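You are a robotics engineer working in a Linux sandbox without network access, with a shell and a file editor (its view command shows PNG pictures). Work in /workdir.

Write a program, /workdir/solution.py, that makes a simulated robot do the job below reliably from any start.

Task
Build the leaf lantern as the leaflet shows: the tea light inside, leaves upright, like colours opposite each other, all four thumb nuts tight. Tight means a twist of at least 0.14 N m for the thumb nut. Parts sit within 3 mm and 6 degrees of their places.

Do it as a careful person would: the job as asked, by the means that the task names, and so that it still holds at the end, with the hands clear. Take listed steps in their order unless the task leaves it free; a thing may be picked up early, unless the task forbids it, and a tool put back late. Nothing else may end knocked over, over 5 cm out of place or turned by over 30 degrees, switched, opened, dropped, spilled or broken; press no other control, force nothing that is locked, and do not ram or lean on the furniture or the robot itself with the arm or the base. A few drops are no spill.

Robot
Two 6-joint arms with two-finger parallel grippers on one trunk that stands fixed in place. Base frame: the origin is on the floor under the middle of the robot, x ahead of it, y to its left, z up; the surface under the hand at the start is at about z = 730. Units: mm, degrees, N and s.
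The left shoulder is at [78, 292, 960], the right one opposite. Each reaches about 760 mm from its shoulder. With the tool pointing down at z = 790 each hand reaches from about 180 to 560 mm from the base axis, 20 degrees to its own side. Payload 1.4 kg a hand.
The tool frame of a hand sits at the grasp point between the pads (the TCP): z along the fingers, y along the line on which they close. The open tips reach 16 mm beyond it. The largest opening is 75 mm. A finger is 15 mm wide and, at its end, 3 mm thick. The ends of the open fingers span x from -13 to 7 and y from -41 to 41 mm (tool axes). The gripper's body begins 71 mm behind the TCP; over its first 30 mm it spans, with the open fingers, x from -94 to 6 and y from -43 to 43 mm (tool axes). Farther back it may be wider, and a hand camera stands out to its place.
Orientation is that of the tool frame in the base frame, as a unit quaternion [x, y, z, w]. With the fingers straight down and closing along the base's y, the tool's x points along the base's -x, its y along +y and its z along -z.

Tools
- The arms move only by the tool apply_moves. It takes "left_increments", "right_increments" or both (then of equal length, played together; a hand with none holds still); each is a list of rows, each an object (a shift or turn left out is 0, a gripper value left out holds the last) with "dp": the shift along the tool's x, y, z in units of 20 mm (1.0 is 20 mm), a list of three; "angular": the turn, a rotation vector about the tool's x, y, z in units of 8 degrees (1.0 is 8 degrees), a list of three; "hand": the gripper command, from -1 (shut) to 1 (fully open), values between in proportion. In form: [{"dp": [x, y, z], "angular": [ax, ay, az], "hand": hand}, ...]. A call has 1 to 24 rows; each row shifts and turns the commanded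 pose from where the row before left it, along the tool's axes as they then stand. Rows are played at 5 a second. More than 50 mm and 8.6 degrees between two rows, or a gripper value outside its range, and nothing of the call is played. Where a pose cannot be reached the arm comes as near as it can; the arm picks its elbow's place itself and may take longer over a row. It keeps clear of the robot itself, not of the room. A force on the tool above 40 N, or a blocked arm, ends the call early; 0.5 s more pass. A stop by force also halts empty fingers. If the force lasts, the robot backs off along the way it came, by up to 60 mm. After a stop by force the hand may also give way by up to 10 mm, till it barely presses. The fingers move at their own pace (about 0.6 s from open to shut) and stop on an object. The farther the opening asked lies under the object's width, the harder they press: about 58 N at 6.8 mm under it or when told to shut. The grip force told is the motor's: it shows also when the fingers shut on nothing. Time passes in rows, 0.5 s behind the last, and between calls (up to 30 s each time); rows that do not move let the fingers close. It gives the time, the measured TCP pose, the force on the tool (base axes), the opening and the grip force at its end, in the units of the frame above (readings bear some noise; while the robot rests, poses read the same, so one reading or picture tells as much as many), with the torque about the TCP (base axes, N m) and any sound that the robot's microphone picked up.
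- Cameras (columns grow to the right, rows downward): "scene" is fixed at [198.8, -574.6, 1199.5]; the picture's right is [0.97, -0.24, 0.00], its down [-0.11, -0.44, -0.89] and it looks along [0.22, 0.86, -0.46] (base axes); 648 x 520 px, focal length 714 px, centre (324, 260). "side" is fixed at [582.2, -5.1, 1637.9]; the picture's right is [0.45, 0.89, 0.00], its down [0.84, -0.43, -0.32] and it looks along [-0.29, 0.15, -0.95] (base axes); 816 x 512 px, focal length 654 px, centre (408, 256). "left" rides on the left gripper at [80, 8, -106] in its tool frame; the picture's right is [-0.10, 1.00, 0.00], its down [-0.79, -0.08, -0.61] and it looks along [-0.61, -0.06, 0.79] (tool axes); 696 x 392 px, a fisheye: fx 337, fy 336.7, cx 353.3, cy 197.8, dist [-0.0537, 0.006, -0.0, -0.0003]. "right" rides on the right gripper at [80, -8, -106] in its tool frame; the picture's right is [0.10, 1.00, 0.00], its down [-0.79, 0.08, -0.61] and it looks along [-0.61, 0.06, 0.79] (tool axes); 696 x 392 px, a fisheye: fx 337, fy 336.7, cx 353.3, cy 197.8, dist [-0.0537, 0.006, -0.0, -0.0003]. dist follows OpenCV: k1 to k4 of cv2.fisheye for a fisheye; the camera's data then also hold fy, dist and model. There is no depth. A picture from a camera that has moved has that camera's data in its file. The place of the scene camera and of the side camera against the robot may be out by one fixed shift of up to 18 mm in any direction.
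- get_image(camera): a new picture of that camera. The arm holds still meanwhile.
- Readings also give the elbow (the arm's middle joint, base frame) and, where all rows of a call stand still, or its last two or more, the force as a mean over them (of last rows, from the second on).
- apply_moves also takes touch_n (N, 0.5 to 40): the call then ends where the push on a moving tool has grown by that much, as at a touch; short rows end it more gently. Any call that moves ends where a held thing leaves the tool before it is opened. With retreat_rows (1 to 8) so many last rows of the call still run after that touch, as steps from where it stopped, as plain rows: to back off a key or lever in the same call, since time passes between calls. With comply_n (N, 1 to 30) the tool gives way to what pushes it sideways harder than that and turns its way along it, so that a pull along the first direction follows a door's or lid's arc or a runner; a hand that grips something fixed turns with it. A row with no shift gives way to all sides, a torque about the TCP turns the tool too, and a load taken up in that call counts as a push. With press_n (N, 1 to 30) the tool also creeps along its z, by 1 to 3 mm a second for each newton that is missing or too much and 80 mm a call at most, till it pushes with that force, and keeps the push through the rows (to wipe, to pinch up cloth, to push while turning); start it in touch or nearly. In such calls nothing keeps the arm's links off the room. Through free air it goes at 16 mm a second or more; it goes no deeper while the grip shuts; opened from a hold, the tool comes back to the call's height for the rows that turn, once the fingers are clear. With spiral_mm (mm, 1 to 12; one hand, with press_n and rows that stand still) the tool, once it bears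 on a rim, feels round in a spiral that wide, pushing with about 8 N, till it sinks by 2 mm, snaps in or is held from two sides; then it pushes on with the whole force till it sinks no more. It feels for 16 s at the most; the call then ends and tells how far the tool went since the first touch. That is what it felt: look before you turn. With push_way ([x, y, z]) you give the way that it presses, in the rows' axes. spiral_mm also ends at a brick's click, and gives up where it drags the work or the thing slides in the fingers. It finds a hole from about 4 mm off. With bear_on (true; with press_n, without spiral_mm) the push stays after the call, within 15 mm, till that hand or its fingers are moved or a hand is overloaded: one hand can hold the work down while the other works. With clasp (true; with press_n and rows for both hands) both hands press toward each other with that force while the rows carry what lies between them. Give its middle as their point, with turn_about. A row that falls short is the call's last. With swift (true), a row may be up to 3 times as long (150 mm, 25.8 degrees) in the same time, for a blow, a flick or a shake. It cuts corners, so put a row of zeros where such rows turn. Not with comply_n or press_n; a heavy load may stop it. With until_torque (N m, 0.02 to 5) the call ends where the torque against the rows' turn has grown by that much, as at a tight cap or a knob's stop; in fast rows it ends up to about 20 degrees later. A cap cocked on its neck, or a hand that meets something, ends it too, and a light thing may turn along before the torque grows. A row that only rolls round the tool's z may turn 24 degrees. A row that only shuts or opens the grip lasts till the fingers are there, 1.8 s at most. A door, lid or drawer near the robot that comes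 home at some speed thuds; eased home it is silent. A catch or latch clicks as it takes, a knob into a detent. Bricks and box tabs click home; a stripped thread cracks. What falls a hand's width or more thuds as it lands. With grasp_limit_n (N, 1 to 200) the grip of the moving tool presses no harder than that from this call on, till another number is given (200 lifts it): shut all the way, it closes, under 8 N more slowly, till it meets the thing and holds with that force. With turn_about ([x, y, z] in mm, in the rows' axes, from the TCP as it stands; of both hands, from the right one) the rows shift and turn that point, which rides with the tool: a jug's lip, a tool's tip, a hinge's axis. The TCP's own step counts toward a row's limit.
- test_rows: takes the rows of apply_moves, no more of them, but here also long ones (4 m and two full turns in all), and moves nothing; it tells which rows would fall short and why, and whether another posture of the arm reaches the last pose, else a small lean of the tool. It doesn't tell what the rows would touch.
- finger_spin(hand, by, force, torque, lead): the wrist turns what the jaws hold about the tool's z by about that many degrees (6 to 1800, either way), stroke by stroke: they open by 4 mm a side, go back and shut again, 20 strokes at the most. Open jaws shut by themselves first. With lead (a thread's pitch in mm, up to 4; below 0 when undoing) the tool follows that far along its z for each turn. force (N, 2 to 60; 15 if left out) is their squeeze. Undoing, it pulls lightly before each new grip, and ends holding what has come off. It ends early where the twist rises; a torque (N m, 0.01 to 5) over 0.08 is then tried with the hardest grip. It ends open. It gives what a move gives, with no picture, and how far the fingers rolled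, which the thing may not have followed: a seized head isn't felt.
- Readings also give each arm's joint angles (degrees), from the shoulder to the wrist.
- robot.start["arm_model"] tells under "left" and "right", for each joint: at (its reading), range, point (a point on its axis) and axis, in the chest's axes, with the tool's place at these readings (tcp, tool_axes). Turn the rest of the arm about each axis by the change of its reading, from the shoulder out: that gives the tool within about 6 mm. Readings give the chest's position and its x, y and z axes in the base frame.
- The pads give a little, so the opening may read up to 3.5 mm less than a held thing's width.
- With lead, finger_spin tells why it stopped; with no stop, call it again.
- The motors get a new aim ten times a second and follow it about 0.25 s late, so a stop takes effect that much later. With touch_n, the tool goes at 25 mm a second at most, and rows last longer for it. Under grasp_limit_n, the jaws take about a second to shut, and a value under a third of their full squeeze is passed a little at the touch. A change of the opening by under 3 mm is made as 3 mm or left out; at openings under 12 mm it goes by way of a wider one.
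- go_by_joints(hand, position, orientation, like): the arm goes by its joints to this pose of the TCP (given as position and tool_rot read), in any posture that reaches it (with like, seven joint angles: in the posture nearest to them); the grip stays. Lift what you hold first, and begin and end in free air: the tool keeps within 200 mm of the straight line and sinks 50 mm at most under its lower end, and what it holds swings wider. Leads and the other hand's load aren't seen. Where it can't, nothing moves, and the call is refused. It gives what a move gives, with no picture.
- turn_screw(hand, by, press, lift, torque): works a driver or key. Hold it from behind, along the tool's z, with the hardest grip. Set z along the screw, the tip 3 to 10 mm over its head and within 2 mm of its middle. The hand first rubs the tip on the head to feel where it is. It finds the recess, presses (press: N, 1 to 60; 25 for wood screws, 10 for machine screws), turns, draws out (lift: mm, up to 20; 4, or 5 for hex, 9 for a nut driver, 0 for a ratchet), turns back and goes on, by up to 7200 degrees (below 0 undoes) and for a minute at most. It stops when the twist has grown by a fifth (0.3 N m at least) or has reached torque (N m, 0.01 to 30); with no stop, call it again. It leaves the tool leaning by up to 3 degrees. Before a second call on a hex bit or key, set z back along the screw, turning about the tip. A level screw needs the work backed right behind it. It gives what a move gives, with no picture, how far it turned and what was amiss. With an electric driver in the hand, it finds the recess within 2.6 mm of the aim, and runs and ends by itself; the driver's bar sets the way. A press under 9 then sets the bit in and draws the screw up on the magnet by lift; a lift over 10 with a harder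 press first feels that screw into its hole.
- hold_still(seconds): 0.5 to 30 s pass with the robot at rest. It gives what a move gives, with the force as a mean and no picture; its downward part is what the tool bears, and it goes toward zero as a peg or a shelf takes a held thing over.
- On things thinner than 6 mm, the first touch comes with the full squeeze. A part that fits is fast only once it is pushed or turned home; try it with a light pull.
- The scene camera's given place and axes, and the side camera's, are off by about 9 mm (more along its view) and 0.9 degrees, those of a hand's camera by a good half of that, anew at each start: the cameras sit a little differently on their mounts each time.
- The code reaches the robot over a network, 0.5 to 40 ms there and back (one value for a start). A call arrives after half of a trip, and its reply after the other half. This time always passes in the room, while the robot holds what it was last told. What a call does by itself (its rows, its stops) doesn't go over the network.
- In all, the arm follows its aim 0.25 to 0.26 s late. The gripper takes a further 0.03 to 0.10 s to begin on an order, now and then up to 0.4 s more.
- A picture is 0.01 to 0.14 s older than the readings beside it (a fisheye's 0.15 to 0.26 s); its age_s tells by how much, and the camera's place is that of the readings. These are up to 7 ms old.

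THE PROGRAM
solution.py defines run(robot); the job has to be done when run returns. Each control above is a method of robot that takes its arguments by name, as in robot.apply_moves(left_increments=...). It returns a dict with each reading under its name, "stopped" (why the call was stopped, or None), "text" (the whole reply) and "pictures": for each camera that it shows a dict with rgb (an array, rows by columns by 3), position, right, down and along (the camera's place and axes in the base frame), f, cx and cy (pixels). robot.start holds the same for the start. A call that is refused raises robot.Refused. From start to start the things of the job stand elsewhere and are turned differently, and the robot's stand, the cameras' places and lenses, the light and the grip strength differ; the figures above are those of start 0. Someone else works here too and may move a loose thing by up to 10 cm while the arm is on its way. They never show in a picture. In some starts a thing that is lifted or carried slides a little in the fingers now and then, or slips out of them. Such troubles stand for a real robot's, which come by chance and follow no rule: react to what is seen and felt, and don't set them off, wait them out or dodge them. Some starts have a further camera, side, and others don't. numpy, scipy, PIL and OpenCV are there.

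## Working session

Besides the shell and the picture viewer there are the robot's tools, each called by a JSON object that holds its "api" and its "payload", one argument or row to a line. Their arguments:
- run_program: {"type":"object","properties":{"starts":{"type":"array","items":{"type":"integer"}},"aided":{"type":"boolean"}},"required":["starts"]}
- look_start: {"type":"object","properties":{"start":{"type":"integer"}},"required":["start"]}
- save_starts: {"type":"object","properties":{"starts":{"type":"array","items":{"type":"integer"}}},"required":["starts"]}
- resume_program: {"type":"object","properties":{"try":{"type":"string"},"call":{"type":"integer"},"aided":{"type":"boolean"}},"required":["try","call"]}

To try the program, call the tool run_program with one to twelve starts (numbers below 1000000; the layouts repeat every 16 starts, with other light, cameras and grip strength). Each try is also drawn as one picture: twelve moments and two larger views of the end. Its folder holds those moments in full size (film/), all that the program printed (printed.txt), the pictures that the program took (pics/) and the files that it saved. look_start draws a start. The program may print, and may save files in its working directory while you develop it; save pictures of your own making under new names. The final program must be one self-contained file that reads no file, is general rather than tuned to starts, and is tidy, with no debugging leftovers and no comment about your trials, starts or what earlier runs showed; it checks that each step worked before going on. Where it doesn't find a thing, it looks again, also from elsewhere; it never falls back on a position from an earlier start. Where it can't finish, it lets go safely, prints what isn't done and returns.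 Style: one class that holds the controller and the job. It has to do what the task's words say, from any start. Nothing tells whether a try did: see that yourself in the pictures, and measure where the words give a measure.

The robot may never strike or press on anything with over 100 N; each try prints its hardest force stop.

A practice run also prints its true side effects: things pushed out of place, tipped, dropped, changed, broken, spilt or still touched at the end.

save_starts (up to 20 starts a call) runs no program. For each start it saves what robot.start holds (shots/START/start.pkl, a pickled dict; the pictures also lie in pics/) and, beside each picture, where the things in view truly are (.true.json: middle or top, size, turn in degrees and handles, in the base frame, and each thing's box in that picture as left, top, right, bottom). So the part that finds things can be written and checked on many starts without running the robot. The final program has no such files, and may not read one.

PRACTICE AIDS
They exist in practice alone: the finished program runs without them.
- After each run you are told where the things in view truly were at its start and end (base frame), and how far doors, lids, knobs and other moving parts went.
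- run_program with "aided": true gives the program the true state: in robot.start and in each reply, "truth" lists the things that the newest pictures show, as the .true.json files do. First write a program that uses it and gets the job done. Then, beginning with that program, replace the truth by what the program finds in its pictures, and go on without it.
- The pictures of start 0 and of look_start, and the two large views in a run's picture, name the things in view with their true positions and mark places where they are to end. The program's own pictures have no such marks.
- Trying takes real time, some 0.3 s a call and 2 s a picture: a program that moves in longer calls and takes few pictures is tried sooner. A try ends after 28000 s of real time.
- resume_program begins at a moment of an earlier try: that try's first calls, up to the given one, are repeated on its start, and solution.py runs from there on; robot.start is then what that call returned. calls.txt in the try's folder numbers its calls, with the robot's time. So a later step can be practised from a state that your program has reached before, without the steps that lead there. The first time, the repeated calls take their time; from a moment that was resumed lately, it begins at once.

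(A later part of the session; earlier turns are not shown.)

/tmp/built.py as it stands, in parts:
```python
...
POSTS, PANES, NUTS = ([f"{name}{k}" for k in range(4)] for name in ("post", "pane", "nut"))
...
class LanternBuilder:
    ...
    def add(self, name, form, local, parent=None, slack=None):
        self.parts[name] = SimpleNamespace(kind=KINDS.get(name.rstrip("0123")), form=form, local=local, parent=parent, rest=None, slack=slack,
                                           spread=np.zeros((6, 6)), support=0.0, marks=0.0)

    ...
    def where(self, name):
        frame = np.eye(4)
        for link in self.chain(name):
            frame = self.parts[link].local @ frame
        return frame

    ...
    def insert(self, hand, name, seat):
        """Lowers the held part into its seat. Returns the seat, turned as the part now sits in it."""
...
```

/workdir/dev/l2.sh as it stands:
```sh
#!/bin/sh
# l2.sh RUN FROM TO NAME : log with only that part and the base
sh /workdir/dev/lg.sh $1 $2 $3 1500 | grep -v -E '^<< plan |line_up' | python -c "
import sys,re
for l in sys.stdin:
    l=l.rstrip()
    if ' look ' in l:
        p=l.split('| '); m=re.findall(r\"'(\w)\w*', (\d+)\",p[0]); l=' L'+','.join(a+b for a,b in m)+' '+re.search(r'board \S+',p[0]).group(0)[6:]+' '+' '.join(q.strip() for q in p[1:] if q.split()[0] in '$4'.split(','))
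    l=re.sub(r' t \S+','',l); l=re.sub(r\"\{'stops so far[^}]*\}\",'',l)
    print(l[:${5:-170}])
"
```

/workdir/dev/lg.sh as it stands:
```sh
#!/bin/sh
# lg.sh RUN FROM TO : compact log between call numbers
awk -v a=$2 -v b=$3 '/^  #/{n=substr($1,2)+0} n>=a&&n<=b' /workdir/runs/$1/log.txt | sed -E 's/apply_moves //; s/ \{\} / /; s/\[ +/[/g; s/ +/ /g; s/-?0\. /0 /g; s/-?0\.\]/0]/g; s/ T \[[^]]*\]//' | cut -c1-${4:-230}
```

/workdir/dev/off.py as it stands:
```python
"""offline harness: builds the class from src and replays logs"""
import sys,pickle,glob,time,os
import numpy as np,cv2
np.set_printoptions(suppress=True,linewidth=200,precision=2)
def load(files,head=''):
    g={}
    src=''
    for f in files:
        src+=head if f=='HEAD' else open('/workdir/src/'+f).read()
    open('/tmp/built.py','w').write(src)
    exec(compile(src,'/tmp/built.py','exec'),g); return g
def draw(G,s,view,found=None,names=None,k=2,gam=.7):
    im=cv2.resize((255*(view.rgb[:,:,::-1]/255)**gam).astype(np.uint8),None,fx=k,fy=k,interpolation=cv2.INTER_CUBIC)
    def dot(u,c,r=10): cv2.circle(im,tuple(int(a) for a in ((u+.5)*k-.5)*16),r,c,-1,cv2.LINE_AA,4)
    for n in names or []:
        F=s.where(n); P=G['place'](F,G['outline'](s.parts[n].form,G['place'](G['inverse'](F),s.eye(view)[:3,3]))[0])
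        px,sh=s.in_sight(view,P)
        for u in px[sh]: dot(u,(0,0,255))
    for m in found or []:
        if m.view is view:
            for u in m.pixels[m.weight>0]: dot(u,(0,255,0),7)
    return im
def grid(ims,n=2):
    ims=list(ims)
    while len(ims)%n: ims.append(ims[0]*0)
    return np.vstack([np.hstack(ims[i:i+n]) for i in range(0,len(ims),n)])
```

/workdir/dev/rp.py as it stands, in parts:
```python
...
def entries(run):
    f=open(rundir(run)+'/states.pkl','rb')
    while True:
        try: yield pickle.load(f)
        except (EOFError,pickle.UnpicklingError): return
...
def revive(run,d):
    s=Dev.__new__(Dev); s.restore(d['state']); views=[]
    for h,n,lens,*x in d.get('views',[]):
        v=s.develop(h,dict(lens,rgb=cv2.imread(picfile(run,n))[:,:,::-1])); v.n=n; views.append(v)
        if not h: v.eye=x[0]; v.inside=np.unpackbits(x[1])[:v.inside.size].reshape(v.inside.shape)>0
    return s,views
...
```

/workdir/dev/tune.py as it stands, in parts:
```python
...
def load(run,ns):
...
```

View /workdir/v/a.png

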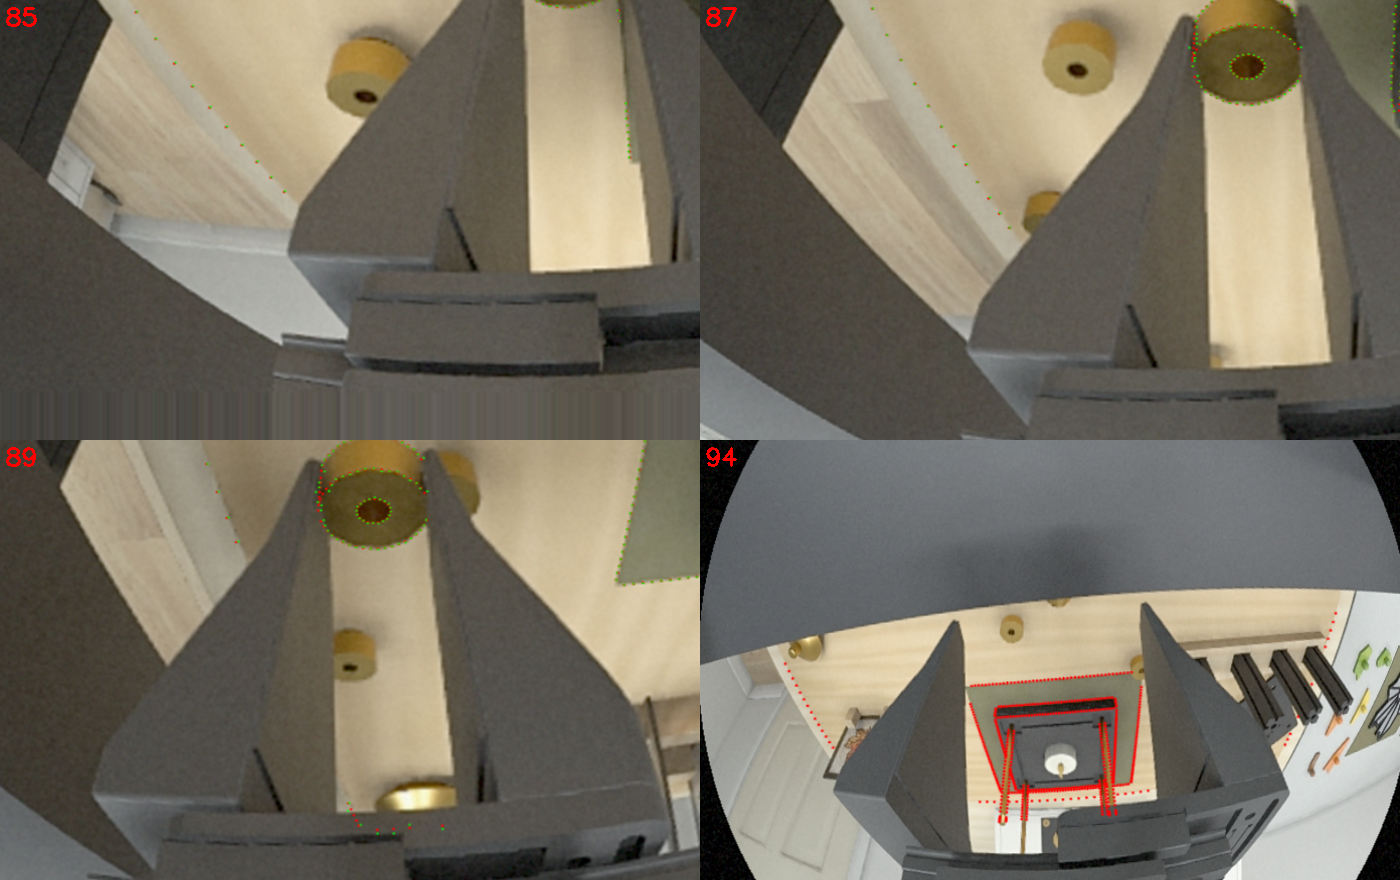

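```bash
cd /workdir/dev; cat > /tmp/r2.py <<'E'
import sys; sys.path.insert(0,'/workdir/dev')
from rp import *
run='021_start14'
for d in entries(run):
    if d['n'] in (54,65,70,76,79,81,89,99,110):
        s,views=revive(run,dict(d,views=[])); print(d['n'],d['tag'],*[(n,s.where(n)[:3,3].round().tolist()) for n in NUTS if n in s.parts])
    if d['n']>111: break
E
python /tmp/r2.py; grep -E "^missing" ../runs/021_start14/log.txt | cut -c1-100; sh l2.sh 021_start14 65 81 nut0,nut1,nut2,nut3 150; python - <<'E'
import json,glob
T=set()
for f in glob.glob('/workdir/shots/14/pics/*.true.json'):
    d=json.load(open(f))
    for t in (d if isinstance(d,list) else d['things']):
        if 'nut' in t['name']: T.add((t['centre'][0]-350,t['centre'][1]-22))
print(T)
E
```

```text
65 study ('nut0', [-55.0, -108.0, -0.0]) ('nut1', [-105.0, -30.0, -0.0]) ('nut2', [-52.0, 91.0, -0.0]) ('nut3', [-49.0, 8.0, -0.0])
65 mark ('nut0', [-55.0, -108.0, -0.0]) ('nut1', [-105.0, -30.0, -0.0]) ('nut2', [-52.0, 91.0, -0.0]) ('nut3', [-49.0, 8.0, -0.0])
70 study ('nut1', [-105.0, -30.0, -0.0]) ('nut2', [-52.0, 91.0, -0.0]) ('nut3', [-49.0, 8.0, -0.0])
76 study ('nut1', [-105.0, -30.0, -0.0]) ('nut2', [-52.0, 91.0, -0.0]) ('nut3', [-49.0, 8.0, -0.0])
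79 study ('nut0', [-145.0, -115.0, 0.0]) ('nut1', [-105.0, -30.0, -0.0]) ('nut2', [-52.0, 91.0, -0.0]) ('nut3', [-49.0, 8.0, -0.0])
81 study ('nut0', [-145.0, -115.0, 0.0]) ('nut1', [-105.0, -30.0, -0.0]) ('nut2', [-52.0, 91.0, -0.0]) ('nut3', [-49.0, 8.0, -0.0])
89 study ('nut0', [-145.0, -115.0, 0.0]) ('nut1', [-105.0, -30.0, -0.0]) ('nut2', [-52.0, 91.0, -0.0]) ('nut3', [-121.0, 15.0, 46.0])
99 study ('nut0', [-145.0, -115.0, 0.0]) ('nut1', [-105.0, -30.0, -0.0]) ('nut2', [-52.0, 91.0, -0.0])
99 mark ('nut0', [-145.0, -115.0, 0.0]) ('nut1', [-105.0, -30.0, -0.0]) ('nut2', [-52.0, 91.0, -0.0]) ('nut3', [3.0, 141.0, -0.0])
110 study ('nut0', [-145.0, -115.0, 0.0]) ('nut1', [-105.0, -30.0, -0.0]) ('nut2', [-52.0, 91.0, -0.0]) ('nut3', [3.0, 141.0, -0.0])
missing [] red {'pane3', 'pane0'} left <[-58.09 396.21 230.56] z[ 0.01 -0.02 -1.  ] yaw 179>; right 
 #66 left 22 w 40.5 F [-1.5, -0.7, 0.0]
>> travel right <[-54.97 -109.14 66.05] z[0 0.17 -0.98] yaw -90> 35
 #67 right 8 w 35.1 F [-0.3, -1.2, -0.5]
 Lr68 0.95 nut0 0.29/66 [2.3 -0.53 0 0 0 0 ]
>> lose nut0 is not where it was
!! TROUBLE 68 the thumb nut is not where it was
>> recover
>> back_off left
>> back_off right
>> clear_site
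>> search nut0
>> travel right <[-122.67 -108.45 165. ] z[0 0 -1.] yaw 180> 75
 #69 right 18 w 75.0 F [-1.5, -2.9, -0.8]
 Lr70 0.97 
>> travel left <[-73.51 9.72 165. ] z[0.04 -0.2 -0.98] yaw 100> 75
>> travel right <[-58.89 -439.11 231.79] z[-0.01 0.03 -1. ] yaw 179> polite=False
 #71 right 15 w 75.0 F [-0.4, -0.5, -0.2]
 #72 left 20 w 74.5 F [-0.8, -0.7, -0.1]
 Ll73 0.99 
>> travel right <[-64.82 -177.39 165. ] z[0 0 -1.] yaw -100> 75
>> travel left <[-59.44 396.52 230.68] z[0.01 -0.02 -1. ] yaw 180> polite=False
 #74 left 20 w 74.5 F [0.1, -0.4, 0.2]
 #75 right 15 w 75.0 F [0.6, 0.6, -0.7]
 Lr76 1.00 
<< locate nut0 True 0.3s
>> set_aside nut3
<< plan_aside nut3 [{cost=1.93 name=nut3 hand=left grip=<[0 1.22 21.06] z[0 -0.17 -0.98] yaw 90> goal=<[-120.2 16.02 21.06] z[0 -0.17 -0.98] yaw 90>} 
>> pick left nut3 <[0 1.22 21.06] z[0 -0.17 -0.98] yaw 90>
>> travel right <[-59.3 -437.96 231.58] z[-0.01 0.03 -1. ] yaw 179> polite=False
 #77 right 15 w 75.0 F [-0.5, 0.7, -0.6]
>> travel left <[-49.1 9.3 66.05] z[0 -0.17 -0.98] yaw 90> 35
 #78 left 22 w 34.6 F [-1.1, 0.6, 0.9]
 Ll79 0.91 nut3 0.94/66 [0.16 -0.17 0 0 0 0 ]
 #80 left 2 w 34.6 F [0.2, 0.4, 0.4]
 Ll81 0.95 nut3 0.93/67 [-0.07 0 0 0 0 0 ]
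{(-49.0, 8.0), (-55.0, -108.0), (-52.0, 91.0), (-105.0, -30.0)}
```

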